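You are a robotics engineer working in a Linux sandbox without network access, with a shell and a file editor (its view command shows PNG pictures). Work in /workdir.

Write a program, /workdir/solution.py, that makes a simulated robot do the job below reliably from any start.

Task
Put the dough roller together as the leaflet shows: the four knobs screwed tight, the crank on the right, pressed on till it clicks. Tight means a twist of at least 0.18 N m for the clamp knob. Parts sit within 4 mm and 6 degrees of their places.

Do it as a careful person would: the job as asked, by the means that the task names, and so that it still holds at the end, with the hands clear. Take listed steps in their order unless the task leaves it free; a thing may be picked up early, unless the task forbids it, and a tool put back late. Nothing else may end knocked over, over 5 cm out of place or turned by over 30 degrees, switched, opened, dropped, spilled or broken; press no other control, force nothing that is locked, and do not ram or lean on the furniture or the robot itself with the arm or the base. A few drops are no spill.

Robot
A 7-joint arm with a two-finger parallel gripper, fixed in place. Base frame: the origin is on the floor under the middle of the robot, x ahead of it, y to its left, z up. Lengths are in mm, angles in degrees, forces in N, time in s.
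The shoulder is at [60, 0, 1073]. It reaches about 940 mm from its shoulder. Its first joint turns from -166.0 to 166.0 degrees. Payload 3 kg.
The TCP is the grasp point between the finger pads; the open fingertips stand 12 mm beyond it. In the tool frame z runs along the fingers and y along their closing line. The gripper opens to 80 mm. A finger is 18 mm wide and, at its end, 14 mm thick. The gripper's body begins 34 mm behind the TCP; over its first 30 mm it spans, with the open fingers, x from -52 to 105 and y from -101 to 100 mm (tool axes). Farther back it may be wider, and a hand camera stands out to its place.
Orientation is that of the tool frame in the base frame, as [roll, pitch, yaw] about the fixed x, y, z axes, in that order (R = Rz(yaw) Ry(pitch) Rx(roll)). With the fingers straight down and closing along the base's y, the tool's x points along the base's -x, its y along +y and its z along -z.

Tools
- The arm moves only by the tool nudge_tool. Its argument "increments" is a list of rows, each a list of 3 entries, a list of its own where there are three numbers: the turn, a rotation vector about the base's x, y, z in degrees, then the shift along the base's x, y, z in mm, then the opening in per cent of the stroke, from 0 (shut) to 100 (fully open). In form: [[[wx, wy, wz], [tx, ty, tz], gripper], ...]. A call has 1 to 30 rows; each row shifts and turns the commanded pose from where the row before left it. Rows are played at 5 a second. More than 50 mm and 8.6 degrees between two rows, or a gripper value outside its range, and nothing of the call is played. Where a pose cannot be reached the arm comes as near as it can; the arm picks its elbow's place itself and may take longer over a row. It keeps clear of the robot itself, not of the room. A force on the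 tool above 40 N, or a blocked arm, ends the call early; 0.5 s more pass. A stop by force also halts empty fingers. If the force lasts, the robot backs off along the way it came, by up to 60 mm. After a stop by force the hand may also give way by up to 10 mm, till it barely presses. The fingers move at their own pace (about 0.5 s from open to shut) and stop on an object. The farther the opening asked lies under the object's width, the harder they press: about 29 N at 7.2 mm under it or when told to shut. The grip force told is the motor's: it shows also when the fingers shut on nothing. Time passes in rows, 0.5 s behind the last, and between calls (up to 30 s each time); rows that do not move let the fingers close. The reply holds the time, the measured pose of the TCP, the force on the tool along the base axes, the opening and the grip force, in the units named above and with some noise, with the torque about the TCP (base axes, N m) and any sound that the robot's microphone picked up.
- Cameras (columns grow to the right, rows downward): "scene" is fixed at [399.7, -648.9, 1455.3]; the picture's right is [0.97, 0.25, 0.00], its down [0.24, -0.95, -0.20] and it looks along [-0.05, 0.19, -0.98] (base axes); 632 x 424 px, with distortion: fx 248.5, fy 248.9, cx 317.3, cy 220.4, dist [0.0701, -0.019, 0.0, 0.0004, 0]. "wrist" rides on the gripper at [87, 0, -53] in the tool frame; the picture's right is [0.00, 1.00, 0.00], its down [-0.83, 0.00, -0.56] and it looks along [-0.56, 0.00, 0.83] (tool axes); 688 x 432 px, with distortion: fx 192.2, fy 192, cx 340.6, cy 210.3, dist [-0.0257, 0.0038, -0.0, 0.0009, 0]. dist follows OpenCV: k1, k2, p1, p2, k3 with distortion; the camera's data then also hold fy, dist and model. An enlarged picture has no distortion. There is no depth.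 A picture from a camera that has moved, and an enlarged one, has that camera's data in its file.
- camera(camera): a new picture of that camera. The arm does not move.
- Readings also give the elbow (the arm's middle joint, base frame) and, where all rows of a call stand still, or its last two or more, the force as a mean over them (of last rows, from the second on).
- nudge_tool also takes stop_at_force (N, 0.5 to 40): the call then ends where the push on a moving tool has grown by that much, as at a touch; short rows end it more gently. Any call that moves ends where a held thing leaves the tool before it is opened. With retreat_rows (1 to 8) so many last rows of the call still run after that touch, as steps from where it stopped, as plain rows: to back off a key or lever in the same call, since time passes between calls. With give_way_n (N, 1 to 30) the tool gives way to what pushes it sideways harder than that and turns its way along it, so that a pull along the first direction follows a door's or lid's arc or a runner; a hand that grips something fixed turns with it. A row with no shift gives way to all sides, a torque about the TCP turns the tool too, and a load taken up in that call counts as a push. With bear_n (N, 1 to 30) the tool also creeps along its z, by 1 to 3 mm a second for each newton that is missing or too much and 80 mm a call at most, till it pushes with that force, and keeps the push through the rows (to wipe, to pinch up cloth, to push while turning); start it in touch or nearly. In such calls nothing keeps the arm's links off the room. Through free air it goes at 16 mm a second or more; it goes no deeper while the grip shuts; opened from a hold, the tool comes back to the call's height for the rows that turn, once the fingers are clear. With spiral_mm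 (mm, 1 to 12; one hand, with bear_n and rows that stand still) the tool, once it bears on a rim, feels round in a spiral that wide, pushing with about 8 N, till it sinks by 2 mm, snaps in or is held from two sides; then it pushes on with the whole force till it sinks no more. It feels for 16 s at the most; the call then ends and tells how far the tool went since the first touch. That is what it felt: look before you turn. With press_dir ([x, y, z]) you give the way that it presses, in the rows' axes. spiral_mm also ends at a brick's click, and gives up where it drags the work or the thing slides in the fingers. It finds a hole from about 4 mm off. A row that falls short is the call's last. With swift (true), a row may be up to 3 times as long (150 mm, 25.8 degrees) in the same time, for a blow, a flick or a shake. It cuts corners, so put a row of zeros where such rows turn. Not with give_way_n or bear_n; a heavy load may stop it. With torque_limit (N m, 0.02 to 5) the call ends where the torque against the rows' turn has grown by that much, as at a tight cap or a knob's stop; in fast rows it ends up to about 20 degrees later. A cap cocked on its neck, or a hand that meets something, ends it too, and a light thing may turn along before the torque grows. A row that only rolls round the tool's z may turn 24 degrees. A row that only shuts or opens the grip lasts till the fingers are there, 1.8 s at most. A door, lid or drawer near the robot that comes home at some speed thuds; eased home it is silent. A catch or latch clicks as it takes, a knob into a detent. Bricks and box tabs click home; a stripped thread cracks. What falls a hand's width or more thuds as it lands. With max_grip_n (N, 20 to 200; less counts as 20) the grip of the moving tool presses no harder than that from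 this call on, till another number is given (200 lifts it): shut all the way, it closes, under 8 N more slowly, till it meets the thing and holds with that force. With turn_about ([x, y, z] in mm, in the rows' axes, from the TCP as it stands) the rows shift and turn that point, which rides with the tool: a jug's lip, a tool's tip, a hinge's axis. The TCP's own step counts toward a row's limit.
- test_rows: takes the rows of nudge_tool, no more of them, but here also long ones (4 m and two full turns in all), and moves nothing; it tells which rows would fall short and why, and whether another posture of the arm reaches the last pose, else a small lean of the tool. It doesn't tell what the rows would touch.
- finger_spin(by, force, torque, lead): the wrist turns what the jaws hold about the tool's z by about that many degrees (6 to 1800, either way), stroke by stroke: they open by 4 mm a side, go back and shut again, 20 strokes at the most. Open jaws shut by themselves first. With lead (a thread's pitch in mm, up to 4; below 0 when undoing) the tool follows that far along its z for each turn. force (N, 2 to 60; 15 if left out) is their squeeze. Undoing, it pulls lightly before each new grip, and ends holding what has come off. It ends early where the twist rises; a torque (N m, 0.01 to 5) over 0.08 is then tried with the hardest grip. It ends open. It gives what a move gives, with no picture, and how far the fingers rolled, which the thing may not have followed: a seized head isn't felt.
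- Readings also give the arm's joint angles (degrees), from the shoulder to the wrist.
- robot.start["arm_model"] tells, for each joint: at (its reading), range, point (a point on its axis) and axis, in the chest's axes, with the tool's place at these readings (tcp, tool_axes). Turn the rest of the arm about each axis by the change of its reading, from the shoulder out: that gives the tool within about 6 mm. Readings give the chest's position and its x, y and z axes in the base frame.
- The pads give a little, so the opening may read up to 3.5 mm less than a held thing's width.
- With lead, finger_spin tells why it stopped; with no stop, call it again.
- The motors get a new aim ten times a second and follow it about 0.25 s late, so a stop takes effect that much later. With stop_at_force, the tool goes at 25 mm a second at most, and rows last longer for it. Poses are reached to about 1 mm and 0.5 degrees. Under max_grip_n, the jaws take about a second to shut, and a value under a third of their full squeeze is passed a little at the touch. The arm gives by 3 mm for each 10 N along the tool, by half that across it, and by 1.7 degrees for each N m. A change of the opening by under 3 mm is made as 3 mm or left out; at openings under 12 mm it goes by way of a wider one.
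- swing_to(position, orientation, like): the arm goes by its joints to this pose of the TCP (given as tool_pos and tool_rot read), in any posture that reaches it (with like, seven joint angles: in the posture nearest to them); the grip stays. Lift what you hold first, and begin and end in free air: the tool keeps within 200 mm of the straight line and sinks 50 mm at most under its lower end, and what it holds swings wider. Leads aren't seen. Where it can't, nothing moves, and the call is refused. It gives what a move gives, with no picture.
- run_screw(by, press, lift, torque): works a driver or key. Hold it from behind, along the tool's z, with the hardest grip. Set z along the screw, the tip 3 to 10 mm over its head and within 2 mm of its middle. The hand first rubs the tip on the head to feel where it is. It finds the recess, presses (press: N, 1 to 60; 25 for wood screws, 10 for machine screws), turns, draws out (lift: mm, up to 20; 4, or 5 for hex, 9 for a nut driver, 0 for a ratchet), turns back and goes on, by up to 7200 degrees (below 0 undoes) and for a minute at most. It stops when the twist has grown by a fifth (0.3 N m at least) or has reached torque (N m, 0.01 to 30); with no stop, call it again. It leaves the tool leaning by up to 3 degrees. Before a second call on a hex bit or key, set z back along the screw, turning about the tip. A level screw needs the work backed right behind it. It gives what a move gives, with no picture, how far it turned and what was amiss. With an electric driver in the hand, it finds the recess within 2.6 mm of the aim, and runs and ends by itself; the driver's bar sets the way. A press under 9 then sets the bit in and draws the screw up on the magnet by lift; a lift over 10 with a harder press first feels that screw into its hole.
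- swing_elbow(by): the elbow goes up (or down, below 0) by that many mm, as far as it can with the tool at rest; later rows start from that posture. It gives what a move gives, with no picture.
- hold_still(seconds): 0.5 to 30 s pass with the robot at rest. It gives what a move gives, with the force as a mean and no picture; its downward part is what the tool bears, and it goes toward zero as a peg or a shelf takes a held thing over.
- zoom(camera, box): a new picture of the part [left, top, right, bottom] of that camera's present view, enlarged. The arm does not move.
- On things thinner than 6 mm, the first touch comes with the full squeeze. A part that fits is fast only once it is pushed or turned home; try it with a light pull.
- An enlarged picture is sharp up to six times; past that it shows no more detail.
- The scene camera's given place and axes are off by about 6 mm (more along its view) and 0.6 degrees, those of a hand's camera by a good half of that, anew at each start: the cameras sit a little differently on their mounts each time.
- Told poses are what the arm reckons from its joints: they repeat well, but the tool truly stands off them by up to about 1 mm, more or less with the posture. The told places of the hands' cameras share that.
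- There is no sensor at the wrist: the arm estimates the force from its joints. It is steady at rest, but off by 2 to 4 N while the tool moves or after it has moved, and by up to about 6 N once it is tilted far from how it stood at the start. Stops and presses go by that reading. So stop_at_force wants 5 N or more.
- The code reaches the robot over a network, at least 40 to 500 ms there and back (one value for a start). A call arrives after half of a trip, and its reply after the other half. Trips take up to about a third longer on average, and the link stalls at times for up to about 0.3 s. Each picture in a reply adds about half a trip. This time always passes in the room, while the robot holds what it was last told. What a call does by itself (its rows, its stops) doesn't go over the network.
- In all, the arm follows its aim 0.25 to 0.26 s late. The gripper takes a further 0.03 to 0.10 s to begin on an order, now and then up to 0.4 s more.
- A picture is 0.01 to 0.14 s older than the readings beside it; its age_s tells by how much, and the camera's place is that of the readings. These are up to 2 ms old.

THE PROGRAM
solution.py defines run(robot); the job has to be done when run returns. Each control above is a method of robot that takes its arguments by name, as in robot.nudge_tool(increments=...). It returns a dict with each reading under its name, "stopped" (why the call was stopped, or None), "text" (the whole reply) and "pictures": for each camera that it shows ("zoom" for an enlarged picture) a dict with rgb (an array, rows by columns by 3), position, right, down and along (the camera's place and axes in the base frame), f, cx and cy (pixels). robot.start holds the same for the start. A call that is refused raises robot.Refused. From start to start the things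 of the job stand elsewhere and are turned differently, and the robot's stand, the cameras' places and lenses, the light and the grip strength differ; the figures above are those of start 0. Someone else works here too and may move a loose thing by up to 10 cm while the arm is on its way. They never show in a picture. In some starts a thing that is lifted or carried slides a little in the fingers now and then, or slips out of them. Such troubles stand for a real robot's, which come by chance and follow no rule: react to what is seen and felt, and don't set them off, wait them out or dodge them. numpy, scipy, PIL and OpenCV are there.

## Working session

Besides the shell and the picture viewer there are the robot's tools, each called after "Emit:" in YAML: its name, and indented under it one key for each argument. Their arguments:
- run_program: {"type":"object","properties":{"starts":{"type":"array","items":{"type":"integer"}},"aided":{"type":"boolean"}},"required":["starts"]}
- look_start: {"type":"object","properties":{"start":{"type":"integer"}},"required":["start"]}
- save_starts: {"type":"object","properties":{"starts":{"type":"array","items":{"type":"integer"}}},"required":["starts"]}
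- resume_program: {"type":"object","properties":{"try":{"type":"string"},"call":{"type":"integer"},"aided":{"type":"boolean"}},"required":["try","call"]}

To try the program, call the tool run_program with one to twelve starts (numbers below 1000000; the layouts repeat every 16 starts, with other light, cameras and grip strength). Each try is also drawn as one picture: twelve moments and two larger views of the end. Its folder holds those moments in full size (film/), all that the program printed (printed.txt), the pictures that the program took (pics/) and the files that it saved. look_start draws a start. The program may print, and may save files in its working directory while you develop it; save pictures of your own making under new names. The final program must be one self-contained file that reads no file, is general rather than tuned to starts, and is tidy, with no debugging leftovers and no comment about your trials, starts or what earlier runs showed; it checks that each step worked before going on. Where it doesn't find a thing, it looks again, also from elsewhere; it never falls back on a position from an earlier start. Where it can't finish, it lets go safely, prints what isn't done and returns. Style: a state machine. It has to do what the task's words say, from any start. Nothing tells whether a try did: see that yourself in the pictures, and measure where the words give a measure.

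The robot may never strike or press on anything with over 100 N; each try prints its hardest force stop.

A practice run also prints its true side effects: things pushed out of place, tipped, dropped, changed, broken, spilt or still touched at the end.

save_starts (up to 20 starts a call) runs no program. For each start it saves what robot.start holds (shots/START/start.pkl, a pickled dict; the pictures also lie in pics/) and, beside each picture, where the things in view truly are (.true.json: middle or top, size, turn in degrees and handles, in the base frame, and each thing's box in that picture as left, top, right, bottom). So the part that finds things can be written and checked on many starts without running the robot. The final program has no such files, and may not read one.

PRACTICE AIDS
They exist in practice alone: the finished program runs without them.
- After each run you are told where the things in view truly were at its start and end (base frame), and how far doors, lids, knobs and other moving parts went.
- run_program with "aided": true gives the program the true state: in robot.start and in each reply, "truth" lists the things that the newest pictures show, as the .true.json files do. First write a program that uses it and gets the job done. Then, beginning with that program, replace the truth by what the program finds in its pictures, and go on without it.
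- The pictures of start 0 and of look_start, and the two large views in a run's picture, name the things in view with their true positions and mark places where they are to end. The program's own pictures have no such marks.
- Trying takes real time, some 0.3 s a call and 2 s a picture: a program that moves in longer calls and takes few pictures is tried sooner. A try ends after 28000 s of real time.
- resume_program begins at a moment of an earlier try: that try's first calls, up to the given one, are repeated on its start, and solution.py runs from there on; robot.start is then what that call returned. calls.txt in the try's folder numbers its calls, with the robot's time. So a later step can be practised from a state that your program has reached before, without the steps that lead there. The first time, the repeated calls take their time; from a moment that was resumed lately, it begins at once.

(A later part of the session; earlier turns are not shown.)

```bash
cd /workdir && cat dev/e9.py && echo ------- && cat dev/e10.py && ls runs | tail -12 && cat runs/024*/printed.txt | head -80
```

```text
import sys
sys.path.insert(0,'/workdir/dev')
from data import *
def boot(robot,k=21):
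    st=dict(load(k)['start'])
    class R2:
        start=st
        def __getattr__(s,k): return getattr(robot,k)
    return Arm(R2())
def run(robot):
    arm=boot(robot); arm.opening=0; T0=arm.tool; z0=T0[2,3]-9
    def pull():
        s=arm.tool; arm.line(shifted(arm.aim,5*Z),step=1.0,stop_at_force=7); return bool(arm.reply['stopped'])
    def st(): return 'z%.1f xy%s F%.0f'%(arm.tool[2,3]-z0,(arm.tool-T0)[:2,3].round(1),arm.reply['contact_force'][2])
    for dx,dy,mode in [(0,0,'bear4'),(0,0,'turn4'),(1.2,0,'bear4'),(-1.2,0,'bear4'),(0,1.2,'bear4'),(0,-1.2,'bear4'),(2.2,0,'bear4'),(-2.2,0,'bear4'),(2.2,0,'give'),(-2.2,0,'give'),(0,2.2,'turn4'),(0,-2.2,'spiral'),(0,3.2,'spiral')]:
        T=shifted(T0,(dx,dy,0)); arm.line(T); t0=arm.reply['t']
        arm.line(shifted(T,-7.5*Z),step=2.5); out=[st()]
        if mode=='bear4': arm.play([STILL]*8,bear_n=5)
        if mode=='give': arm.play([STILL]*10,bear_n=6,give_way_n=2)
        if mode=='turn4': arm.play([STILL]*4+[(-7*Z,0*Z)]*8+[STILL],bear_n=5)
        if mode=='spiral': arm.play([STILL]*5,bear_n=6,spiral_mm=3)
        out+=[st(),str(arm.reply['stopped'])[:60],'%.0fs'%(arm.reply['t']-t0)]; ok=pull(); out.append('CAUGHT' if ok else 'free')
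        if ok:
            for k in range(6):
                arm.play([(20*Z,0.07*Z)]*3+[STILL]); 
                if not pull(): break
            out.append('undone after %d w%.1f'%(k+1,arm.width))
            arm.line(shifted(arm.tool,6*Z))
        print(dx,dy,mode,*out,flush=True)
-------
import sys
sys.path.insert(0,'/workdir/dev')
from e9 import *
def run(robot):
    arm=boot(robot); arm.opening=0
    F=pose((619.8,-29.7,740.3),turn(Z,-96.5)); arm.correction=pose((0.1,5.0,-1.3)); stud=apply(F,(-88,27,144))
    def measure():
        K=Thing(KNOB,pose(arm.tool[:3,3]-6*Z)); v=arm.look(corners(K),25)
        th,s=appraise(KNOB,[K.pose@pose(R=turn(Z,a)) for a in (0,10,20)],[v],stiffness_of((3,3,3,5,5,10)),())
        return th.pose,s
    print(arm.joints)
    for dx,dy,mode in [(0,0,0),(0,0,45),(0,0,90),(1,0,90),(0,-1,90)]:
        arm.aim=arm.tool; K,s=measure(); H=inv(arm.tool)@K
        T=shifted(arm.tool,stud+(dx,dy,19)-K[:3,3])
        for k in range(2): arm.line(shifted(arm.aim,(T-arm.tool)[:3,3]))
        print('--',dx,dy,mode,'s%.2f'%s.share,H[:3,3].round(1),'t%.0f'%angle_between(K[:3,2],Z))
        def go(tag,rows):
            arm.play(rows+[STILL]*3); print('  ',tag,((arm.tool@H)[:3,3]-stud-10*Z).round(1),np.round(arm.reply['mean force']),np.round(arm.reply['wrist_torque'],2),'w%.1f'%arm.width,(arm.reply['stopped'] or '')[:70])
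        go('near',[(0*Z,-2.5*Z)]*3); go('press',[(0*Z,-1*Z)]*4)
        if mode: go('turn',[(-15*Z,0*Z)]*(mode//15))
        go('up',[(0*Z,1*Z)]*5)
        if mode: go('unturn',[(15*Z,0*Z)]*(mode//15))
        go('up2',[(0*Z,1*Z)]*2)
        if ((arm.tool@H)[2,3]-stud[2]-10)<2: go('unturn more',[(15*Z,0*Z)]*6); go('up3',[(0*Z,1*Z)]*2)
014_start21
015_start21
016_start21
017_start21
018_start21
019_start21
020_start21
021_start16
021_start21
022_start21
023_start21
024_start21
[  4.5  21.1   0.8 114.8  -0.2  45.9  -3. ]
-- 0 0 0 s0.86 [-0.7  0.   6.8] t0
   near [-0.6 -0.3  1.3] [-3. -1. -1.] [ 0.1  -0.53  0.07] w23.5 
   press [-0.6  0.3 -0.5] [-4. -2.  3.] [ 0.13 -0.34  0.18] w23.5 
   up [-0.3  0.1  2.6] [-3. -2. -1.] [ 0.16 -0.33 -0.03] w23.5 
   up2 [-0.6  0.   4.4] [-3. -2. -1.] [ 0.17 -0.38 -0.15] w23.5 
-- 0 0 45 s0.82 [-1.7  0.1  7.4] t1
   near [ 0.2 -0.3  1.3] [-1.  0. -3.] [ 0.01 -0.19 -0.13] w23.5 
   press [-0.   0.2 -0.8] [-3.  0.  3.] [ 0.05 -0.21  0.01] w23.5 
   turn [-0.2 -0.3 -0.9] [-2.  3.  2.] [-0.09 -0.23 -0.02] w23.5 
   up [-0.2 -0.3 -0.8] [ 2.  4. -8.] [-0.08 -0.33 -0.03] w23.5 
   unturn [ 0.2  0.  -0.9] [ 1.  2. -8.] [ 0.03 -0.2   0.05] w23.5 
   up2 [ 0.1  0.1 -0.8] [  4.   2. -13.] [ 0.1  -0.19  0.04] w23.5 
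   unturn more [-1.7  0.9  4.5] [-2.  1. -2.] [-0.13 -0.41  0.01] w23.5 
   up3 [-1.7  0.8  6.6] [-2.  0. -2.] [ 0.01 -0.31  0.  ] w23.5 
-- 0 0 90 s0.83 [-1.6  0.3  7.4] t0
   near [0.4 0.1 1.9] [-2.  1. -2.] [-0.16 -0.26  0.11] w23.5 
   press [-0.3  0.  -0.5] [-6. -2.  4.] [ 0.04 -0.18  0.05] w23.5 
   turn [ 0.   0.4 -0.7] [-11.   2.   4.] [-0.05 -0.27  0.06] w23.5 
   up [-0.   0.5 -0.6] [-6.  2. -6.] [-0.02 -0.1   0.04] w23.5 
   unturn [-0.4 -0.1 -0.3] [-5. -1. -8.] [ 0.08 -0.36  0.04] w23.5 
   up2 [-0.4 -0.1 -0.3] [ -5.  -2. -13.] [ 0.07 -0.37  0.05] w23.5 
   unturn more [-0.3 -2.   4.6] [-2. -1. -1.] [ 0.04 -0.3  -0.03] w23.5 
   up3 [-0.4 -1.9  6.4] [-2. -1. -1.] [-0.04 -0.29 -0.08] w23.5 
-- 1 0 90 s0.77 [-1.7  0.1  7.5] t0
   near [0.5 0.4 0.4] [-3.  1. -2.] [-0.15 -0.17  0.11] w23.5 
   press [0.5 0.4 0.4] [-9.  1.  5.] [-0.13 -0.08  0.11] w23.5 
   turn [-0.3 -0.9  0.1] [-13.  -2.   6.] [-0.17 -0.29  0.08] w23.5 
   up [-0.3 -0.9  0.1] [-11.  -3.  -4.] [-0.34 -0.05  0.03] w23.5 
   unturn [1.1 0.2 2.2] [-2. -0. -3.] [-0.18 -0.27 -0.01] w23.5 
   up2 [1.2 0.1 4.2] [-1.  1. -2.] [-0.23 -0.25 -0.09] w23.5 
-- 0 -1 90 s0.79 [-2.9  0.1  8.2] t1
   near [-0.3 -0.7  1.4] [-2.  1. -4.] [ 0.   -0.46  0.11] w23.5 
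   press [-0.2 -0.1  0.2] [-6.  1.  3.] [ 0.   -0.33  0.09] w23.5 
   turn [-0.1  0.2 -0.3] [-9. -2.  4.] [-0.11 -0.05 -0.01] w23.5 
   up [-0.1  0.3 -0.3] [-6. -2. -4.] [-0.15 -0.12 -0.03] w23.5 
   unturn [ 0.3 -1.4  2.3] [-2.  0. -3.] [-0.07 -0.27 -0.03] w23.5 
   up2 [ 0.4 -1.4  4.4] [-0. -1. -0.] [-0.01 -0.09  0.03] w23.5 
```

```bash
cd /workdir && cat runs/021_start21/log.txt | cut -c1-220 | head -330
```

```text
STATE find_frame 1.10 cpu 0 wall 2
frame [615.7 -26.2 737.6 | -0.0 0.0 -96.4] s0.83/m581/n1 err(-4.3 3.8 -2.4)
STATE survey 5.30 cpu 8 wall 13
  route up 0.00 down 0.00 to [746.7 -31.4 1116.1 | 180.0 25.0 177.3]
  large leaflet [74.3 124.5 737.6 | 0.0 0.0 168.4] s0.25/m-60/n1 err(-903.7 212.5 -2.4)
  route up 0.00 down 0.00 to [619.4 355.0 1060.2 | -180.0 -10.0 -147.7]
  route up 0.00 down 0.00 to [700.3 170.3 1060.2 | -180.0 -10.0 -165.2]
  route up 0.00 down 0.00 to [721.8 -30.3 1060.2 | 180.0 -10.0 177.3]
  route up 0.00 down 0.00 to [682.1 -228.0 1060.2 | 180.0 -10.0 159.8]
  route up 0.00 down 0.00 to [584.7 -404.6 1060.2 | 180.0 -10.0 142.3]
  route up 0.00 down 0.00 to [617.6 35.6 993.7 | 180.0 -15.0 -92.7]
  route up 0.00 down 0.00 to [611.5 -93.7 991.9 | -180.0 20.0 -92.7]
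  route up 0.00 down 0.00 to [530.6 -21.3 985.2 | 180.0 25.0 177.3]
  route up 0.00 down 0.00 to [619.8 41.3 991.9 | 180.0 20.0 87.3]
  route up 0.00 down 0.00 to [613.7 -88.0 993.7 | 180.0 -15.0 87.3]
calibrated [619.8 -29.7 740.3 | 0.0 0.0 -96.5] [0.1 5.0 -1.3 | -0.0 -0.0 0.0] s0.90/m3164/n5 err(-0.2 0.3 0.3)
  seen tall block [658.0 -376.2 769.2 | -0.2 0.2 33.0] s0.90/m532/n3 1.00 err(0.0 0.8 0.2)
  seen tall block [696.8 -265.2 769.2 | 0.0 -0.1 84.8] s0.88/m514/n3 1.00 err(-0.2 0.8 0.2)
  seen top block [617.5 -266.5 758.4 | 1.1 2.6 3.7] s0.84/m393/n3 0.93 err(-0.5 0.5 0.4)
  seen top block [556.2 -295.4 758.2 | 0.3 -0.1 98.4] s0.81/m375/n3 0.93 err(0.2 0.6 0.2)
  seen knob [509.0 -349.7 758.1 | 0.0 0.2 0.0] s0.80/m110/n3 0.55 err(0.0 0.3 0.1)
  seen knob [573.2 -385.6 758.2 | -0.7 -0.7 0.0] s0.81/m93/n2 0.48 err(0.2 0.4 0.2)
  seen knob [625.5 -454.2 755.9 | 1.7 -0.4 -0.0] s0.85/m114/n2 0.75 err(0.5 -0.2 -2.1)
  seen knob [515.0 -440.5 755.9 | 0.9 -0.8 -0.0] s0.80/m97/n2 0.54 err(0.0 -0.5 -2.1)
  seen drive roller [584.8 192.3 768.0 | 0.0 0.0 8.6] s0.75/m687/n3 0.68 err(-1.3 0.7 -0.0)
  seen plain roller [573.2 271.3 768.6 | 0.0 0.2 8.8] s0.73/m482/n3 0.84 err(-0.8 0.3 0.6)
  seen crank [764.5 -436.8 755.5 | 91.0 -2.2 -119.7] s0.74/m305/n3 0.86 err(-0.1 0.6 -0.1)
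  large board [610.4 -359.3 740.0 | -0.0 0.0 -90.2] s0.79/m278/n3 err(0.4 0.7 -0.0)
    shot 1 far
    shot 2 far
    shot 3 far
    shot 4 far
    shot 5 far
STATE next_step 52.90 cpu 47 wall 92
STATE choose 52.90 cpu 47 wall 92
  route up 0.00 down 0.00 to [582.5 199.9 917.8 | 180.0 15.0 155.0]
  route up 0.00 down 0.00 to [672.5 157.9 891.0 | 180.0 -25.0 155.0]
  seen drive roller [585.0 192.7 767.6 | 0.0 -0.2 8.7] s0.76/m489/n2 0.77 err(-1.1 1.1 -0.4)
  seen plain roller [573.7 271.5 767.8 | 0.0 0.6 8.9] s0.73/m308/n2 0.86 err(-0.3 0.5 -0.2)
    shot 6 near
    shot 7 near
  grasp 0.20 [0.0 0.0 2.0 | -180.0 0.0 -180.0] 40 60
STATE pick 90.80 cpu 49 wall 118
  route up 23.72 down 80.00 to [584.8 192.7 834.6 | 180.0 0.2 -171.3]
  last look s0.72/m221/n1 (0.87 0.43) err(-1.1 1.1 -0.4)
    shot 8 last
  strayed (-0.24 0.11 -0.07) 0.33
  gripped (-0.13 0.16 0.23) 39.40 of 40
STATE lift 103.70 cpu 49 wall 128
STATE carry 106.50 cpu 49 wall 132
  in hand s0.75/m124/n1 s0.77/m138/n1 moved (0.02 0.01 -0.45 -0.00 0.33 -0.02) w 39.40 err(-0.1 0.5 0.1)
    shot 9 held
  insertion 0.00 [0.0 0.0 74.5 | 0.0 0.0 0.0] 0
  route up 130.00 down 102.50 to [619.8 -29.8 857.1 | -180.0 0.3 83.5]
STATE align 113.30 cpu 50 wall 141
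  in hand s0.78/m136/n1 s0.77/m139/n1 moved (-0.07 0.02 -0.11 -0.00 -0.18 -0.06) w 39.40 err(-0.6 0.9 0.3)
  frame s0.90/m259/n1 (0.17 -0.09 -0.13)
    shot 10 align
STATE insert 114.60 cpu 50 wall 144
  strayed (-0.14 0.06 0.34) 0.22
  entered -7.89 (-1.20 -0.60 -5.90) None
  down 0.31 of 0 (-0.30 -0.70 -1.90) None
STATE release 121.30 cpu 50 wall 151
STATE check 125.30 cpu 50 wall 155
  route up 0.00 down 0.00 to [617.0 -77.7 960.0 | 180.0 -5.0 86.1]
  route up 0.00 down 0.00 to [608.5 -46.2 964.6 | 180.0 15.0 -138.9]
  examined drive roller s0.83/m610/n2 (0.17 -0.61 -0.43) 0.24 err(-0.8 0.3 -0.7)
    shot 11 check
    shot 12 check
STATE next_step 133.10 cpu 51 wall 162
STATE choose 133.10 cpu 51 wall 162
  route up 0.00 down 0.00 to [645.4 -378.1 919.0 | -180.0 15.0 -167.2]
  route up 0.00 down 0.00 to [659.9 -388.9 919.0 | 180.0 15.0 -77.2]
  seen tall block [658.0 -376.0 769.7 | 0.2 -0.0 33.1] s0.96/m397/n2 1.00 err(0.0 1.0 0.7)
  seen tall block [697.0 -264.8 769.3 | 0.1 -0.3 84.9] s0.90/m375/n2 1.00 err(0.0 1.2 0.3)
  seen top block [617.9 -266.3 758.8 | -0.2 0.3 4.0] s0.95/m301/n2 0.88 err(-0.1 0.7 0.8)
  seen top block [556.0 -295.3 758.7 | 0.2 -0.7 98.6] s0.95/m191/n1 0.97 err(0.0 0.7 0.7)
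  seen crank [764.8 -438.3 755.2 | 92.5 -4.0 -122.2] s0.79/m140/n1 0.90 err(-0.0 1.0 -0.5)
  seen knob [625.3 -453.1 758.5 | -0.6 0.5 0.0] s0.64/m51/n2 0.82 err(0.3 0.9 0.5)
  seen knob [509.0 -349.6 758.8 | -1.4 -0.3 0.0] s0.74/m45/n1 0.90 err(-0.0 0.4 0.8)
  seen knob [572.7 -385.0 757.9 | -1.6 -1.8 0.0] s0.68/m34/n1 0.81 err(-0.3 1.0 -0.1)
    shot 13 near
    shot 14 near
  grasp 0.01 [0.0 0.0 17.0 | 180.0 0.0 90.0] 16 36
STATE pick 140.60 cpu 53 wall 171
  route up 0.00 down 0.00 to [658.2 -376.3 851.7 | 180.0 -0.2 123.1]
  last look s0.98/m159/n1 (0.49 0.16) err(0.0 1.0 0.7)
    shot 15 last
  strayed (-0.25 0.19 0.09) 0.17
  gripped (0.69 -0.01 -0.40) 15.60 of 16
STATE lift 155.60 cpu 53 wall 183
STATE carry 158.40 cpu 53 wall 188
  in hand s0.97/m151/n1 s0.97/m151/n1 moved (0.88 0.09 0.35 0.14 -0.38 -0.06) w 15.60 err(0.6 0.8 0.6)
    shot 16 held
  insertion 0.02 [-88.0 0.0 95.5 | 0.0 0.0 0.0] 0
  route up 130.00 down 34.27 to [629.4 57.9 942.0 | 179.9 -0.4 -6.5]
STATE align 167.30 cpu 54 wall 205
  in hand s0.99/m155/n1 s0.99/m155/n1 moved (0.09 -0.01 0.00 -0.03 0.01 -0.00) w 15.60 err(-0.6 0.5 0.6)
  frame s0.92/m245/n1 (-0.08 -0.24 0.08)
    shot 17 align
STATE insert 168.30 cpu 55 wall 208
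  strayed (-0.16 0.23 0.08) 0.34
  entered -7.73 (-0.20 0.60 -3.10) None
  down 0.67 of 0 (-2.30 -0.50 3.90) None
STATE release 176.70 cpu 55 wall 222
STATE check 180.40 cpu 55 wall 225
  route up 0.00 down 0.00 to [598.7 81.9 981.0 | 180.0 -5.0 -39.2]
  route up 0.00 down 0.00 to [616.9 57.4 985.6 | -180.0 15.0 -174.2]
  examined tall block s0.90/m234/n2 (-0.47 0.26 0.51) 0.25 err(-1.0 0.2 0.3)
    shot 18 check
    shot 19 check
STATE next_step 188.20 cpu 56 wall 233
STATE choose 188.20 cpu 56 wall 233
  route up 0.00 down 0.00 to [685.6 -259.0 919.1 | 180.0 15.0 157.4]
  route up 0.00 down 0.00 to [691.2 -276.2 919.1 | 180.0 15.0 -112.6]
  seen tall block [696.9 -264.9 769.4 | 0.1 -0.3 84.8] s0.95/m392/n2 1.00 err(-0.1 1.1 0.4)
  seen top block [617.9 -266.2 758.8 | -0.1 0.2 4.1] s0.96/m296/n2 0.92 err(-0.1 0.8 0.8)
  seen crank [765.5 -438.7 753.8 | 90.1 -3.6 -121.4] s0.80/m140/n1 0.81 err(0.7 0.1 -0.6)
    shot 20 near
    shot 21 near
  grasp 0.02 [0.0 0.0 17.0 | 180.0 0.0 90.0] 16 36
STATE pick 196.70 cpu 58 wall 242
  route up 0.00 down 0.00 to [697.0 -265.3 851.4 | 179.7 -0.1 174.8]
  last look s0.95/m151/n1 (0.22 0.01) err(-0.1 1.1 0.4)
    shot 22 last
  strayed (-0.43 -0.19 -0.05) 0.18
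  gripped (0.31 -0.34 0.15) 15.60 of 16
STATE lift 208.80 cpu 58 wall 253
STATE carry 211.60 cpu 58 wall 259
  in hand s0.93/m142/n1 s0.94/m142/n1 moved (-0.39 0.05 0.29 0.15 -0.30 0.05) w 15.60 err(0.6 0.9 -0.2)
    shot 23 held
  insertion 0.04 [88.0 0.0 95.5 | 0.0 0.0 180.0] 0
  route up 130.00 down 34.87 to [609.3 -117.1 941.4 | 179.9 -0.3 173.6]
STATE align 216.80 cpu 58 wall 269
  in hand s0.95/m146/n1 s0.95/m146/n1 moved (0.09 -0.03 0.00 0.01 0.06 0.08) w 15.60 err(0.4 0.3 -0.0)
  frame s0.90/m120/n1 (-0.04 -0.07 -0.01)
    shot 24 align
STATE insert 217.80 cpu 59 wall 272
  strayed (-0.05 -0.21 -0.02) 0.26
  entered -7.83 (-0.50 -0.60 -1.60) None
  down 0.48 of 0 (-0.30 -1.70 2.10) None
STATE release 226.30 cpu 59 wall 286
STATE check 230.00 cpu 59 wall 289
  route up 40.00 down 0.00 to [682.0 -69.2 958.8 | -180.0 -25.0 -147.0]
  route up 0.00 down 0.00 to [598.7 -123.3 985.6 | -180.0 15.0 -147.0]
  examined tall block s0.93/m278/n2 (0.31 0.42 0.78) 0.36 err(-0.7 0.5 0.6)
    shot 25 check
    shot 26 check
STATE next_step 237.20 cpu 61 wall 297
STATE choose 237.20 cpu 61 wall 297
  route up 0.00 down 0.00 to [569.0 259.6 917.6 | -180.0 15.0 -107.1]
  route up 0.00 down 0.00 to [585.6 266.9 917.6 | 180.0 15.0 -17.1]
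  seen plain roller [573.3 271.5 768.0 | 0.0 0.0 8.6] s0.80/m457/n2 0.74 err(-0.7 0.5 0.0)
    shot 27 near
    shot 28 near
  grasp 0.09 [0.0 0.0 2.0 | 180.0 0.0 0.0] 40 60
STATE pick 246.80 cpu 62 wall 306
  route up 0.00 down 0.00 to [573.4 271.5 835.0 | -180.0 0.0 8.6]
  last look s0.70/m168/n1 (0.64 0.16) err(-0.7 0.5 0.0)
    shot 29 last
  strayed (-0.42 0.01 -0.34) 0.12
  gripped (-0.40 0.15 -0.23) 39.40 of 40
STATE lift 257.50 cpu 62 wall 315
STATE carry 260.30 cpu 62 wall 318
  in hand s0.76/m130/n1 s0.78/m137/n1 moved (-0.04 -0.04 0.13 0.00 -0.11 -0.04) w 39.40 err(0.0 0.6 0.5)
    shot 30 held
  insertion 0.00 [0.0 0.0 116.5 | 0.0 0.0 180.0] 0
  route up 130.00 down 59.66 to [619.8 -30.0 900.1 | 180.0 -0.1 83.5]
STATE align 270.90 cpu 63 wall 331
  in hand s0.77/m130/n1 s0.80/m148/n1 moved (1.49 -0.10 1.04 -0.00 2.74 -0.25) w 39.40 err(-0.2 1.9 -1.4)
  frame s0.95/m81/n1 (0.10 0.02 0.05)
    shot 31 align
  route up 80.00 down 78.84 to [619.9 -28.0 891.3 | 180.0 2.6 -96.8]
  in hand s0.74/m122/n1 s0.76/m136/n1 moved (0.03 0.11 -0.53 -0.02 -0.14 -0.05) w 39.40 err(0.0 -0.5 -0.1)
  frame s0.79/m81/n1 (0.10 0.30 -0.01)
    shot 32 align
STATE insert 280.80 cpu 64 wall 344
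  strayed (-0.22 -0.00 0.18) 0.22
  entered -7.83 (0.80 0.50 -4.40) None
  down -0.12 of 0 (0.60 -0.10 -3.20) None
STATE release 287.40 cpu 64 wall 353
STATE check 290.50 cpu 65 wall 355
  route up 0.00 down 0.00 to [618.2 -42.4 1006.6 | -180.0 15.0 -93.0]
  route up 0.00 down 0.00 to [623.4 56.8 979.8 | -180.0 -25.0 -93.0]
  examined plain roller s0.76/m401/n2 (-0.09 -0.08 -0.78) 1.78 err(-0.3 -0.6 -1.0)
    shot 33 check
    shot 34 check
STATE next_step 295.90 cpu 65 wall 361
STATE choose 295.90 cpu 65 wall 361
  route up 0.00 down 40.00 to [639.7 -273.0 881.7 | -180.0 -25.0 -165.7]
  route up 0.00 down 0.00 to [543.4 -297.5 908.5 | -180.0 15.0 -165.7]
  seen top block [618.2 -265.9 758.1 | 0.1 -0.0 4.0] s0.95/m338/n2 0.96 err(0.2 1.1 0.1)
  seen top block [556.2 -295.0 758.5 | 0.1 -0.2 98.3] s0.95/m288/n2 0.99 err(0.2 1.0 0.5)
  seen knob [573.2 -384.9 758.2 | 0.9 0.9 0.0] s0.71/m74/n2 0.66 err(0.2 1.1 0.2)
  seen knob [509.3 -348.9 758.4 | 1.1 0.1 0.0] s0.69/m65/n2 0.88 err(0.3 1.1 0.4)
  seen knob [515.3 -439.1 758.1 | 2.0 0.2 0.0] s0.69/m36/n1 0.96 err(0.3 0.9 0.1)
    shot 35 near
    shot 36 near
  grasp 1.80 [0.0 0.0 9.0 | 180.0 0.0 90.0] 16 36
STATE pick 304.30 cpu 70 wall 372
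  route up 0.00 down 0.00 to [556.3 -295.2 832.5 | 179.8 -0.1 -171.7]
  last look s0.99/m160/n1 (0.23 0.20) err(0.2 1.0 0.5)
    shot 37 last
  strayed (-0.28 0.02 0.14) 0.31
  gripped (0.48 -0.00 0.04) 15.60 of 16
STATE lift 318.20 cpu 70 wall 384
STATE carry 321.00 cpu 70 wall 389
  in hand s0.95/m124/n1 s0.95/m124/n1 moved (-0.34 0.13 0.22 0.04 -0.03 -0.14) w 15.60 err(0.5 0.7 0.4)
    shot 38 held
  insertion 1.20 [-88.0 0.0 126.5 | 0.0 0.0 0.0] 18
  route up 130.00 down 34.63 to [630.5 57.8 922.5 | 180.0 -0.0 -6.6]
STATE align 328.30 cpu 71 wall 405
  in hand s0.97/m129/n1 s0.97/m129/n1 moved (0.10 -0.03 -0.08 0.07 -0.03 -0.02) w 15.60 err(-0.8 1.0 0.4)
  frame s0.81/m15/n1 (-0.01 -0.09 -0.00)
    shot 39 align
STATE insert 329.30 cpu 71 wall 408
  strayed (-0.16 0.12 -0.07) 0.17
  entered -7.59 (-1.80 -1.50 -1.00) None
  down 16.61 of 18 (-0.40 -0.80 -0.40) None
STATE release 335.40 cpu 71 wall 418
STATE check 338.40 cpu 71 wall 421
  route up 0.00 down 0.00 to [642.5 58.1 1034.6 | 180.0 15.0 5.8]
  route up 0.00 down 0.00 to [630.1 45.0 1034.6 | 180.0 15.0 -84.2]
  examined top block s0.89/m246/n2 (-0.31 0.41 0.72) 0.35 err(-0.8 0.0 0.5)
    shot 40 check
    shot 41 check
STATE next_step 345.00 cpu 72 wall 427
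STATE choose 345.00 cpu 72 wall 427
  route up 0.00 down 0.00 to [611.8 -277.0 908.0 | -180.0 15.0 -115.5]
  route up 0.00 down 0.00 to [629.3 -272.2 908.0 | 180.0 15.0 -25.5]
  seen top block [618.0 -266.4 758.7 | -0.2 0.6 4.0] s0.96/m372/n2 0.94 err(-0.0 0.6 0.7)
  seen knob [509.6 -349.5 758.9 | 2.2 1.5 0.1] s0.71/m40/n1 0.86 err(0.6 0.5 0.9)
    shot 42 near
    shot 43 near
  grasp 1.80 [0.0 0.0 9.0 | 180.0 0.0 90.0] 16 36
STATE pick 351.90 cpu 75 wall 436
  route up 0.00 down 0.00 to [618.8 -266.1 832.6 | -179.4 0.2 94.0]
  last look s0.99/m161/n1 (0.26 0.52) err(-0.0 0.6 0.7)
    shot 44 last
  strayed (-0.18 0.07 -0.09) 0.15
  gripped (0.50 -0.66 0.12) 15.60 of 16
STATE lift 369.30 cpu 75 wall 450
STATE carry 372.20 cpu 75 wall 456
  in hand s0.98/m130/n1 s0.98/m130/n1 moved (0.70 0.14 2.51 -0.08 -0.11 0.06) w 15.60 err(-0.3 0.2 0.1)
    shot 45 held
  insertion 1.06 [88.0 0.0 126.5 | 0.0 0.0 0.0] 15
  route up 130.00 down 32.83 to [609.7 -117.0 924.7 | -179.9 -0.1 -6.4]
STATE align 382.30 cpu 76 wall 474
  in hand s0.98/m131/n1 s0.98/m131/n1 moved (0.10 -0.03 -0.04 -0.07 0.05 -0.07) w 15.60 err(-0.4 1.2 0.4)
  frame s0.89/m18/n1 (-0.01 -0.02 0.01)
    shot 46 align
STATE insert 383.40 cpu 77 wall 477
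  strayed (0.38 -0.28 -0.12) 0.24
  entered -7.53 (-1.00 -1.10 0.10) None
  down 13.17 of 15 (-0.90 -0.10 -1.00) None
STATE release 389.50 cpu 77 wall 486
STATE check 392.80 cpu 77 wall 489
  route up 0.00 down 0.00 to [622.2 -120.7 1031.6 | 180.0 15.0 -12.0]
  route up 0.00 down 0.00 to [606.3 -129.4 1031.6 | -180.0 15.0 -102.0]
  examined top block s0.84/m206/n2 (-0.01 -0.41 2.16) 0.08 err(-0.5 -0.0 1.9)
    shot 47 check
    shot 48 check
STATE next_step 399.20 cpu 77 wall 495
STATE choose 399.20 cpu 77 wall 495
  route up 0.00 down 0.00 to [616.6 -462.5 908.3 | -180.0 15.0 -128.7]
  route up 0.00 down 0.00 to [678.7 -385.0 881.5 | 180.0 -25.0 -128.7]
  seen crank [764.2 -438.1 755.1 | 90.5 -3.9 -121.7] s0.84/m233/n2 0.98 err(-0.6 0.9 0.6)
  seen knob [624.9 -453.4 758.7 | -1.1 1.2 0.0] s0.70/m65/n2 0.83 err(-0.1 0.6 0.7)
  seen knob [573.0 -385.2 758.4 | -1.5 1.6 0.0] s0.65/m56/n2 0.71 err(-0.0 0.8 0.4)
  seen knob [515.3 -439.2 758.4 | -0.4 -0.5 0.0] s0.58/m26/n2 0.84 err(0.3 0.8 0.4)
    shot 49 near
    shot 50 near
  grasp 0.03 [-0.0 -0.0 6.0 | 180.0 0.0 -135.0] 25.50 45.50
STATE pick 406.00 cpu 79 wall 502
  route up 0.00 down 0.00 to [626.4 -452.0 829.6 | 179.9 -1.6 -135.0]
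  last look s0.59/m20/n1 (0.32 0.20) err(-0.1 0.6 0.7)
    shot 51 last
  strayed (0.25 -0.01 -0.32) 0.16
  gripped (-0.40 0.00 -0.12) 24.80 of 25.50
STATE lift 417.20 cpu 79 wall 511
STATE carry 420.00 cpu 79 wall 514
  in hand s0.55/m11/n1 s0.55/m11/n1 moved (-1.32 0.03 0.62 -0.03 -1.94 -0.00) w 24.80 err(1.2 1.4 -0.3)
    shot 52 held
  insertion 0.00 [-88.0 27.0 146.5 | 0.0 0.0 60.0] 6.70
  route up 130.00 down 34.75 to [655.9 54.6 920.0 | -180.0 -1.9 -171.5]
STATE align 426.30 cpu 80 wall 524
  in hand s0.56/m13/n1 s0.56/m13/n1 moved (-0.43 0.02 0.32 -0.01 -0.65 -0.00) w 24.80 err(1.4 0.7 0.0)
  frame s0.71/m8/n1 (0.05 0.03 0.01)
    shot 53 align
STATE insert 427.30 cpu 80 wall 526
  strayed (-0.07 0.04 -0.21) 0.13
  entered -0.79 (1.20 -0.70 0.50) stopped in row 4: the force on the tool changed by as much as was asked; the commanded pose now lies on the row's line, as far along as the tool got
STATE try_thread 431.80 cpu 80 wall 533
  pull False 6.40 (0.50 0.00 -0.80)
SETBACK the knob didn't catch the thread
STATE recover 434.80 cpu 80 wall 539
STATE carry 436.20 cpu 80 wall 541
  in hand s0.53/m9/n1 s0.53/m9/n1 moved (-0.81 0.10 0.08 -0.01 -0.70 -0.00) w 24.50 err(0.7 0.4 -0.2)
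    shot 54 held
  insertion 0.01 [-88.0 27.0 146.5 | 0.0 0.0 60.0] 6.70
STATE align 438.10 cpu 81 wall 544
  in hand s0.54/m10/n1 s0.54/m10/n1 moved (-0.40 0.09 0.26 -0.00 -0.09 -0.01) w 24.50 err(1.2 0.5 -0.4)
  frame s0.79/m8/n1 (0.17 0.01 0.04)
    shot 55 align
STATE insert 439.10 cpu 82 wall 546
  strayed (-0.03 -0.11 0.31) 0.57
  entered 0.39 (-0.60 -1.20 -0.70) stopped in row 5: the force on the tool changed by as much as was asked; the commanded pose now lies on the row's line, as far along as the tool got
STATE try_thread 443.90 cpu 82 wall 555
  pull False 5.90 (-0.80 -1.30 -2.30)
SETBACK the knob didn't catch the thread
STATE recover 447.00 cpu 82 wall 561
STATE carry 448.40 cpu 82 wall 562
  in hand s0.47/m2/n1 s0.50/m6/n1 moved (-1.29 0.00 0.03 0.00 2.44 0.00) w 24.10 err(0.1 0.9 -0.2)
    shot 56 held
  insertion 0.00 [-88.0 -27.0 146.5 | 0.0 0.0 -135.0] 6.70
  route up 35.18 down 40.00 to [606.6 60.6 920.8 | -180.0 -0.9 -6.5]
STATE align 455.90 cpu 82 wall 574
  in hand s0.53/m9/n1 s0.54/m10/n1 moved (0.08 -0.04 -0.28 -0.02 3.87 0.01) w 24.10 err(-1.2 1.1 0.5)
  frame s0.90/m16/n1 (-0.11 -0.02 0.03)
    shot 57 align
  route up 39.43 down 40.00 to [599.8 58.1 910.2 | -179.9 2.9 -141.5]
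  in hand s0.53/m8/n1 s0.53/m8/n1 moved (-0.46 0.02 0.47 -0.02 0.70 -0.00) w 24.10 err(-0.0 1.8 -0.1)
  frame s0.74/m9/n1 (0.03 -0.02 0.00)
    shot 58 align
  route up 40.00 down 39.98 to [598.6 58.7 910.6 | -179.9 3.6 -156.5]
  in hand s0.52/m7/n1 s0.52/m7/n1 moved (-0.23 0.01 0.20 -0.04 -0.20 0.00) w 24.10 err(1.4 1.1 -0.6)
  frame s0.73/m11/n1 (0.09 -0.07 0.02)
    shot 59 align
STATE insert 467.90 cpu 85 wall 594
  strayed (-0.04 -0.45 0.11) 0.20
```

```bash
cd /workdir && sed -n '330,$p' runs/021_start21/log.txt | grep -v "shot\|route\|strayed" | cut -c1-200 | head -230
```

```text
  entered -0.09 (-3.50 2.40 5.90) None
STATE try_thread 472.70 cpu 85 wall 602
  pull True 0.00 (-1.30 0.80 -1.00)
STATE tighten 476.90 cpu 85 wall 616
  spun 1020.00 -3.08 None ()
  spun 814.00 -4.28 the twist at the wrist rose to the torque asked for ()
  spun 0.00 -4.18 the twist at the wrist rose to the torque asked for ()
  examined knob s0.63/m46/n2 (-0.15 -0.56 0.14) 0.43 err(-0.7 1.0 -0.1)
STATE next_step 633.00 cpu 85 wall 921
STATE choose 633.00 cpu 85 wall 921
  seen knob [573.3 -384.8 758.0 | 1.6 0.5 -0.0] s0.70/m65/n2 0.93 err(0.3 1.2 -0.0)
  seen knob [515.5 -439.1 757.8 | 1.9 0.4 0.0] s0.67/m63/n2 0.66 err(0.5 0.9 -0.2)
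  seen knob [509.0 -349.1 758.2 | 0.0 1.8 0.1] s0.65/m52/n2 0.89 err(-0.0 0.9 0.2)
  grasp 0.08 [0.0 -0.0 6.0 | 180.0 0.0 180.0] 25.50 45.50
STATE pick 640.90 cpu 87 wall 929
  last look s0.59/m20/n1 (0.11 0.24) err(-0.0 0.9 0.2)
  gripped (0.09 -0.09 0.16) 25.20 of 25.50
STATE lift 651.80 cpu 87 wall 938
STATE carry 654.70 cpu 87 wall 943
  in hand s0.57/m14/n1 s0.57/m14/n1 moved (-0.34 0.16 -0.16 -0.02 -2.14 0.00) w 25.20 err(0.3 0.4 0.4)
  insertion 0.00 [-88.0 27.0 146.5 | 0.0 0.0 105.0] 6.70
STATE align 660.30 cpu 88 wall 951
  in hand s0.55/m12/n1 s0.55/m12/n1 moved (-0.22 0.04 0.19 -0.00 -0.82 -0.00) w 25.20 err(0.0 0.5 0.2)
  frame s0.96/m13/n1 (0.03 0.14 0.01)
STATE insert 661.30 cpu 88 wall 954
  entered -0.38 (0.90 -0.30 -1.50) stopped in row 4: the force on the tool changed by as much as was asked; the commanded pose now lies on the row's line, as far along as the tool got
STATE try_thread 665.80 cpu 88 wall 961
  pull True 0.20 (0.30 -0.90 0.10)
STATE tighten 669.30 cpu 88 wall 968
  spun 1010.00 -2.68 None ()
  spun 870.00 -5.58 the twist at the wrist rose to the torque asked for ()
  spun 1.00 -5.58 the twist at the wrist rose to the torque asked for ()
  examined knob s0.67/m56/n2 (-0.27 -0.54 0.18) 0.05 err(0.0 0.1 -0.0)
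STATE next_step 818.10 cpu 89 wall 1236
STATE choose 818.10 cpu 89 wall 1236
  seen knob [515.1 -439.7 757.8 | 1.3 0.5 0.0] s0.68/m65/n2 0.90 err(0.1 0.3 -0.2)
  seen knob [573.3 -385.3 757.9 | 2.0 1.0 0.0] s0.68/m59/n2 0.92 err(0.3 0.7 -0.1)
  grasp 0.23 [0.0 -0.0 6.0 | 180.0 0.0 -67.5] 25.50 37.50
STATE pick 825.40 cpu 90 wall 1243
  last look s0.58/m19/n1 (0.89 0.76) err(0.3 0.7 -0.1)
  gripped (-0.04 -0.13 -0.01) 23.50 of 25.50
STATE lift 840.20 cpu 90 wall 1254
STATE carry 843.00 cpu 90 wall 1259
  in hand s0.55/m11/n1 s0.56/m12/n1 moved (-0.21 0.11 1.86 -0.01 1.64 -0.00) w 23.50 err(0.6 1.8 0.1)
  insertion 0.00 [88.0 -27.0 146.5 | 0.0 0.0 -60.0] 6.70
STATE align 851.80 cpu 91 wall 1274
  in hand s0.59/m15/n1 s0.59/m15/n1 moved (-0.37 -0.02 0.28 -0.02 -0.03 0.00) w 23.50 err(0.6 -0.5 -0.4)
  frame s0.99/m13/n1 (-0.04 0.08 -0.02)
STATE insert 852.80 cpu 92 wall 1277
  entered -0.90 (-1.00 -1.10 -1.20) stopped in row 5: the force on the tool changed by as much as was asked; the commanded pose now lies on the row's line, as far along as the tool got
STATE try_thread 857.30 cpu 92 wall 1285
  pull False 5.90 (-0.60 -1.50 -3.70)
SETBACK the knob didn't catch the thread
STATE recover 860.30 cpu 92 wall 1291
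STATE carry 861.80 cpu 92 wall 1293
  in hand s0.58/m14/n1 s0.58/m14/n1 moved (-0.15 0.03 0.11 -0.03 -0.26 0.00) w 23.50 err(0.6 -0.5 0.1)
  insertion 0.00 [88.0 -27.0 146.5 | 0.0 0.0 -60.0] 6.70
STATE align 863.50 cpu 92 wall 1297
  in hand s0.59/m15/n1 s0.59/m15/n1 moved (-0.02 -0.00 0.05 -0.03 -0.18 0.00) w 23.50 err(0.3 -0.7 0.1)
  frame s0.99/m18/n1 (-0.09 0.02 -0.02)
  in hand s0.58/m14/n1 s0.58/m14/n1 moved (-0.17 0.04 0.18 -0.03 0.02 -0.00) w 23.50 err(0.6 2.2 0.3)
  frame s0.94/m247/n1 (-0.85 0.46 0.10)
  in hand s0.53/m9/n1 s0.58/m14/n1 moved (1.44 -0.03 -1.02 0.03 0.06 0.00) w 23.50 err(-0.1 0.2 1.0)
  frame s0.97/m16/n1 (-0.17 0.07 -0.04)
  in hand s0.57/m13/n1 s0.57/m13/n1 moved (-0.88 0.05 0.63 -0.03 -0.05 0.00) w 23.50 err(0.2 1.5 0.0)
  frame s0.91/m239/n1 (-0.67 0.73 0.13)
STATE insert 883.40 cpu 95 wall 1332
  entered -0.67 (-1.40 -0.50 -4.50) stopped in row 3: the force on the tool changed by as much as was asked; the commanded pose now lies on the row's line, as far along as the tool got
STATE try_thread 887.90 cpu 95 wall 1339
  pull False 7.40 (-2.30 -1.60 -1.80)
SETBACK the knob didn't catch the thread
STATE recover 890.90 cpu 95 wall 1345
STATE carry 892.30 cpu 95 wall 1347
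  in hand s0.56/m12/n1 s0.56/m12/n1 moved (-0.42 0.05 0.19 -0.04 -0.72 -0.00) w 23.50 err(0.4 1.2 0.2)
  insertion 0.00 [88.0 27.0 146.5 | 0.0 0.0 15.0] 6.70
STATE align 896.70 cpu 96 wall 1355
  in hand s0.55/m10/n1 s0.55/m10/n1 moved (-0.22 0.05 0.16 -0.00 -0.05 -0.00) w 23.50 err(0.9 1.7 -0.4)
  frame s0.57/m9/n1 (-0.13 0.13 -0.01)
STATE insert 897.70 cpu 97 wall 1357
  entered 0.57 (2.70 -0.40 -2.20) stopped in row 4: the force on the tool passed its limit at 40 N (the readings are from after the stop); the commanded pose is now the measured one
STATE try_thread 902.00 cpu 97 wall 1364
  pull False 6.60 (1.80 0.10 -2.80)
SETBACK the knob didn't catch the thread
STATE recover 905.00 cpu 97 wall 1370
STATE carry 906.40 cpu 97 wall 1372
  in hand s0.54/m10/n1 s0.54/m10/n1 moved (0.03 0.04 -0.13 -0.00 -1.79 -0.00) w 23.50 err(0.7 1.8 0.4)
  insertion 0.00 [88.0 27.0 146.5 | 0.0 0.0 -45.0] 6.70
STATE align 911.70 cpu 97 wall 1382
  in hand s0.62/m19/n1 s0.62/m19/n1 moved (0.16 -0.05 -0.12 0.02 -0.39 0.00) w 23.50 err(0.3 0.5 0.2)
  frame s0.98/m13/n1 (-0.10 0.05 -0.03)
STATE insert 912.70 cpu 98 wall 1384
  entered -0.91 (-0.50 -0.60 -0.80) stopped in row 5: the force on the tool changed by as much as was asked; the commanded pose now lies on the row's line, as far along as the tool got
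STATE try_thread 917.30 cpu 98 wall 1392
  pull False 6.50 (-1.40 0.40 -2.50)
SETBACK the knob didn't catch the thread
STATE recover 920.40 cpu 98 wall 1399
STATE put_down 921.80 cpu 98 wall 1401
  in hand s0.28/m-19/n1 s0.28/m-19/n1 moved (-0.06 0.04 -0.07 0.00 0.01 -0.00) w 23.50 err(-0.3 1.7 -0.2)
STATE next_step 938.00 cpu 99 wall 1427
STATE choose 938.00 cpu 99 wall 1427
  seen knob [514.9 -439.5 758.2 | -2.3 0.5 0.1] s0.66/m59/n2 0.81 err(-0.1 0.5 0.2)
  grasp 0.21 [0.0 -0.0 6.0 | 180.0 0.0 90.0] 25.50 37.50
STATE pick 945.10 cpu 100 wall 1434
  last look s0.56/m16/n1 (0.46 1.04) err(-0.1 0.5 0.2)
  gripped (-0.11 0.46 0.15) 25.20 of 25.50
STATE lift 958.40 cpu 100 wall 1444
STATE carry 961.20 cpu 100 wall 1447
  in hand s0.53/m9/n1 s0.53/m9/n1 moved (-0.56 0.10 -0.12 -0.04 1.51 0.00) w 25.20 err(0.5 0.3 0.5)
  insertion 0.00 [88.0 -27.0 146.5 | 0.0 0.0 -15.0] 6.70
STATE align 970.70 cpu 101 wall 1460
  in hand s0.39/m-6/n1 s0.39/m-6/n1 moved (0.01 -0.04 -0.05 -0.00 0.23 0.00) w 25.20 err(-0.9 0.9 0.0)
  frame s0.50/m1/n1 (0.04 0.04 -0.01)
STATE insert 971.70 cpu 102 wall 1462
  entered 0.66 (-1.40 -1.10 0.10) stopped in row 5: the force on the tool changed by as much as was asked; the commanded pose now lies on the row's line, as far along as the tool got
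STATE try_thread 976.50 cpu 102 wall 1469
  pull False 5.70 (-1.90 -0.70 -1.50)
SETBACK the knob didn't catch the thread
STATE recover 979.50 cpu 102 wall 1474
STATE carry 980.90 cpu 102 wall 1476
  in hand s0.32/m-15/n1 s0.32/m-15/n1 moved (-0.17 -0.05 0.77 0.01 -0.51 0.00) w 25.20 err(0.3 1.1 0.7)
  insertion 0.00 [88.0 -27.0 146.5 | 0.0 0.0 150.0] 6.70
STATE align 989.30 cpu 102 wall 1489
  in hand s0.60/m17/n1 s0.60/m17/n1 moved (-0.72 0.13 0.53 -0.01 0.08 -0.00) w 25.20 err(0.4 0.4 0.7)
  frame s0.97/m16/n1 (-0.18 -0.14 -0.02)
STATE insert 990.30 cpu 103 wall 1491
  entered -0.13 (-0.60 0.70 1.50) stopped in row 5: the force on the tool changed by as much as was asked; the commanded pose now lies on the row's line, as far along as the tool got
STATE try_thread 995.00 cpu 103 wall 1498
  pull False 5.70 (-0.50 1.20 -1.60)
SETBACK the knob didn't catch the thread
STATE recover 998.10 cpu 103 wall 1503
STATE carry 999.50 cpu 103 wall 1505
  in hand s0.58/m15/n1 s0.58/m15/n1 moved (-0.18 0.09 0.24 -0.02 -0.54 -0.01) w 25.20 err(0.6 0.4 0.9)
  insertion 0.00 [88.0 -27.0 146.5 | 0.0 0.0 -15.0] 6.70
STATE align 1007.80 cpu 104 wall 1517
  in hand s0.48/m4/n1 s0.48/m4/n1 moved (-0.06 -0.07 0.10 0.03 0.02 0.00) w 25.20 err(-0.9 0.5 0.6)
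  frame s0.62/m5/n1 (-0.04 0.03 0.01)
STATE insert 1008.80 cpu 104 wall 1519
  entered 0.23 (-3.70 1.00 5.00) None
STATE try_thread 1013.30 cpu 104 wall 1526
  pull True 0.40 (-0.10 -0.90 -2.10)
STATE tighten 1017.50 cpu 104 wall 1537
  spun 1210.00 -6.28 None ()
  spun 671.00 -9.78 the twist at the wrist rose to the torque asked for ()
  spun 12.00 -9.58 the twist at the wrist rose to the torque asked for ()
  examined knob s0.62/m45/n2 (0.13 -1.43 -0.14) 0.26 err(-0.4 1.0 -0.4)
STATE next_step 1168.00 cpu 105 wall 1824
STATE choose 1168.00 cpu 105 wall 1824
  seen knob [440.3 -310.1 749.9 | 2.0 1.1 28.5] s0.67/m58/n2 0.91 err(0.3 0.9 -0.1)
  grasp 0.60 [-0.0 0.0 9.0 | 180.0 0.0 112.5] 25.50 45.50
STATE pick 1174.20 cpu 107 wall 1831
  last look s0.64/m26/n1 (0.42 0.19) err(0.3 0.9 -0.1)
  gripped (-0.06 0.15 0.00) 23.50 of 25.50
STATE lift 1186.30 cpu 107 wall 1840
STATE carry 1189.20 cpu 107 wall 1844
  in hand s0.57/m13/n1 s0.57/m13/n1 moved (-0.76 0.16 -0.32 -0.06 -2.77 0.00) w 23.50 err(0.7 0.4 0.1)
  insertion 0.01 [88.0 27.0 146.5 | 0.0 0.0 105.0] 6.70
STATE align 1194.70 cpu 108 wall 1854
  in hand s0.61/m18/n1 s0.62/m19/n1 moved (0.41 -0.04 2.28 -0.01 0.06 -0.00) w 23.50 err(-0.5 0.8 0.4)
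  frame s0.00/m-4/n1 (0.00 0.00 0.00)
STATE refind_frame 1195.70 cpu 108 wall 1856
SETBACK the frame isn't where it was
STATE recover 1195.70 cpu 108 wall 1856
STATE carry 1197.90 cpu 108 wall 1859
  in hand s0.60/m17/n1 s0.60/m17/n1 moved (-0.37 0.02 0.20 -0.03 -0.39 -0.00) w 23.50 err(-0.4 0.4 0.9)
  insertion 0.01 [88.0 27.0 146.5 | 0.0 0.0 105.0] 6.70
STATE align 1199.90 cpu 109 wall 1862
  in hand s0.63/m20/n1 s0.63/m20/n1 moved (-0.15 -0.03 0.14 -0.02 -0.13 -0.00) w 23.50 err(-0.5 0.1 0.2)
  frame s0.39/m-2/n1 (0.01 -0.03 0.01)
STATE insert 1200.90 cpu 110 wall 1865
  entered 0.70 (-1.70 0.20 5.60) None
STATE try_thread 1205.70 cpu 110 wall 1872
  pull False 2.40 (1.00 -0.30 -2.20)
SETBACK the knob didn't catch the thread
STATE recover 1208.80 cpu 110 wall 1879
STATE carry 1210.20 cpu 110 wall 1881
  in hand s0.62/m19/n1 s0.62/m20/n1 moved (-0.15 0.02 1.15 0.02 -0.47 0.00) w 23.50 err(0.7 0.2 0.8)
  insertion 0.01 [88.0 27.0 146.5 | 0.0 0.0 165.0] 6.70
STATE align 1215.40 cpu 111 wall 1889
  in hand s0.57/m13/n1 s0.57/m13/n1 moved (-0.13 0.03 0.07 0.01 -0.24 0.00) w 23.50 err(0.3 0.5 -0.0)
  frame s0.93/m18/n1 (-0.13 -0.07 -0.02)
STATE insert 1216.40 cpu 111 wall 1892
  entered -0.43 (-2.00 1.20 3.10) None
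STATE try_thread 1221.30 cpu 111 wall 1899
  pull True 0.20 (-0.40 -0.40 -0.80)
STATE tighten 1225.30 cpu 111 wall 1907
  spun 1050.00 -3.68 None ()
  spun 821.00 -7.88 the twist at the wrist rose to the torque asked for ()
  spun 1.00 -7.68 the twist at the wrist rose to the torque asked for ()
  examined knob s0.66/m54/n2 (0.49 -0.57 0.54) 0.25 err(0.1 0.4 0.3)
STATE next_step 1384.40 cpu 112 wall 2171
STATE choose 1384.40 cpu 112 wall 2171
  seen crank [764.6 -438.1 755.1 | 90.6 -3.8 -121.7] s0.79/m264/n2 0.93 err(-0.2 0.9 0.5)
  grasp 2.24 [56.0 7.0 42.4 | -90.0 0.0 -180.0] 56.30 76.30
STATE pick 1392.90 cpu 114 wall 2180
  last look s0.78/m121/n1 (0.38 0.70) err(-0.2 0.9 0.5)
  gripped (-0.34 0.16 0.32) 57.50 of 56.30
STATE lift 1408.20 cpu 114 wall 2190
STATE carry 1411.00 cpu 114 wall 2194
  in hand s0.92/m172/n1 s0.92/m174/n1 moved (-0.15 -0.07 -0.07 0.45 0.60 -0.05) w 57.50 err(-0.6 1.7 0.4)
  insertion 0.17 [103.0 0.0 74.5 | 90.0 15.0 90.0] 0
STATE align 1417.80 cpu 115 wall 2203
  in hand s0.84/m144/n1 s0.84/m144/n1 moved (0.04 0.05 0.06 0.02 0.01 0.04) w 57.50 err(0.2 0.3 0.5)
  frame s0.82/m61/n1 (-0.65 -0.14 -0.02)
STATE insert 1418.80 cpu 116 wall 2206
  entered -8.38 (-2.50 -1.20 -2.40) None
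STATE click_on 1424.00 cpu 116 wall 2213
  push 1.72 (-0.60 -0.90 -2.10) None False
  HEARD heard: snap
  push -0.70 (-1.90 -3.50 -1.10) None True
STATE release 1426.40 cpu 116 wall 2220
STATE check 1429.50 cpu 116 wall 2224
  examined crank s0.52/m41/n2 (-0.72 -0.73 -0.27) 0.84 err(-1.4 0.4 0.0)
STATE next_step 1436.70 cpu 118 wall 2232
STATE final_check 1436.70 cpu 118 wall 2232
```

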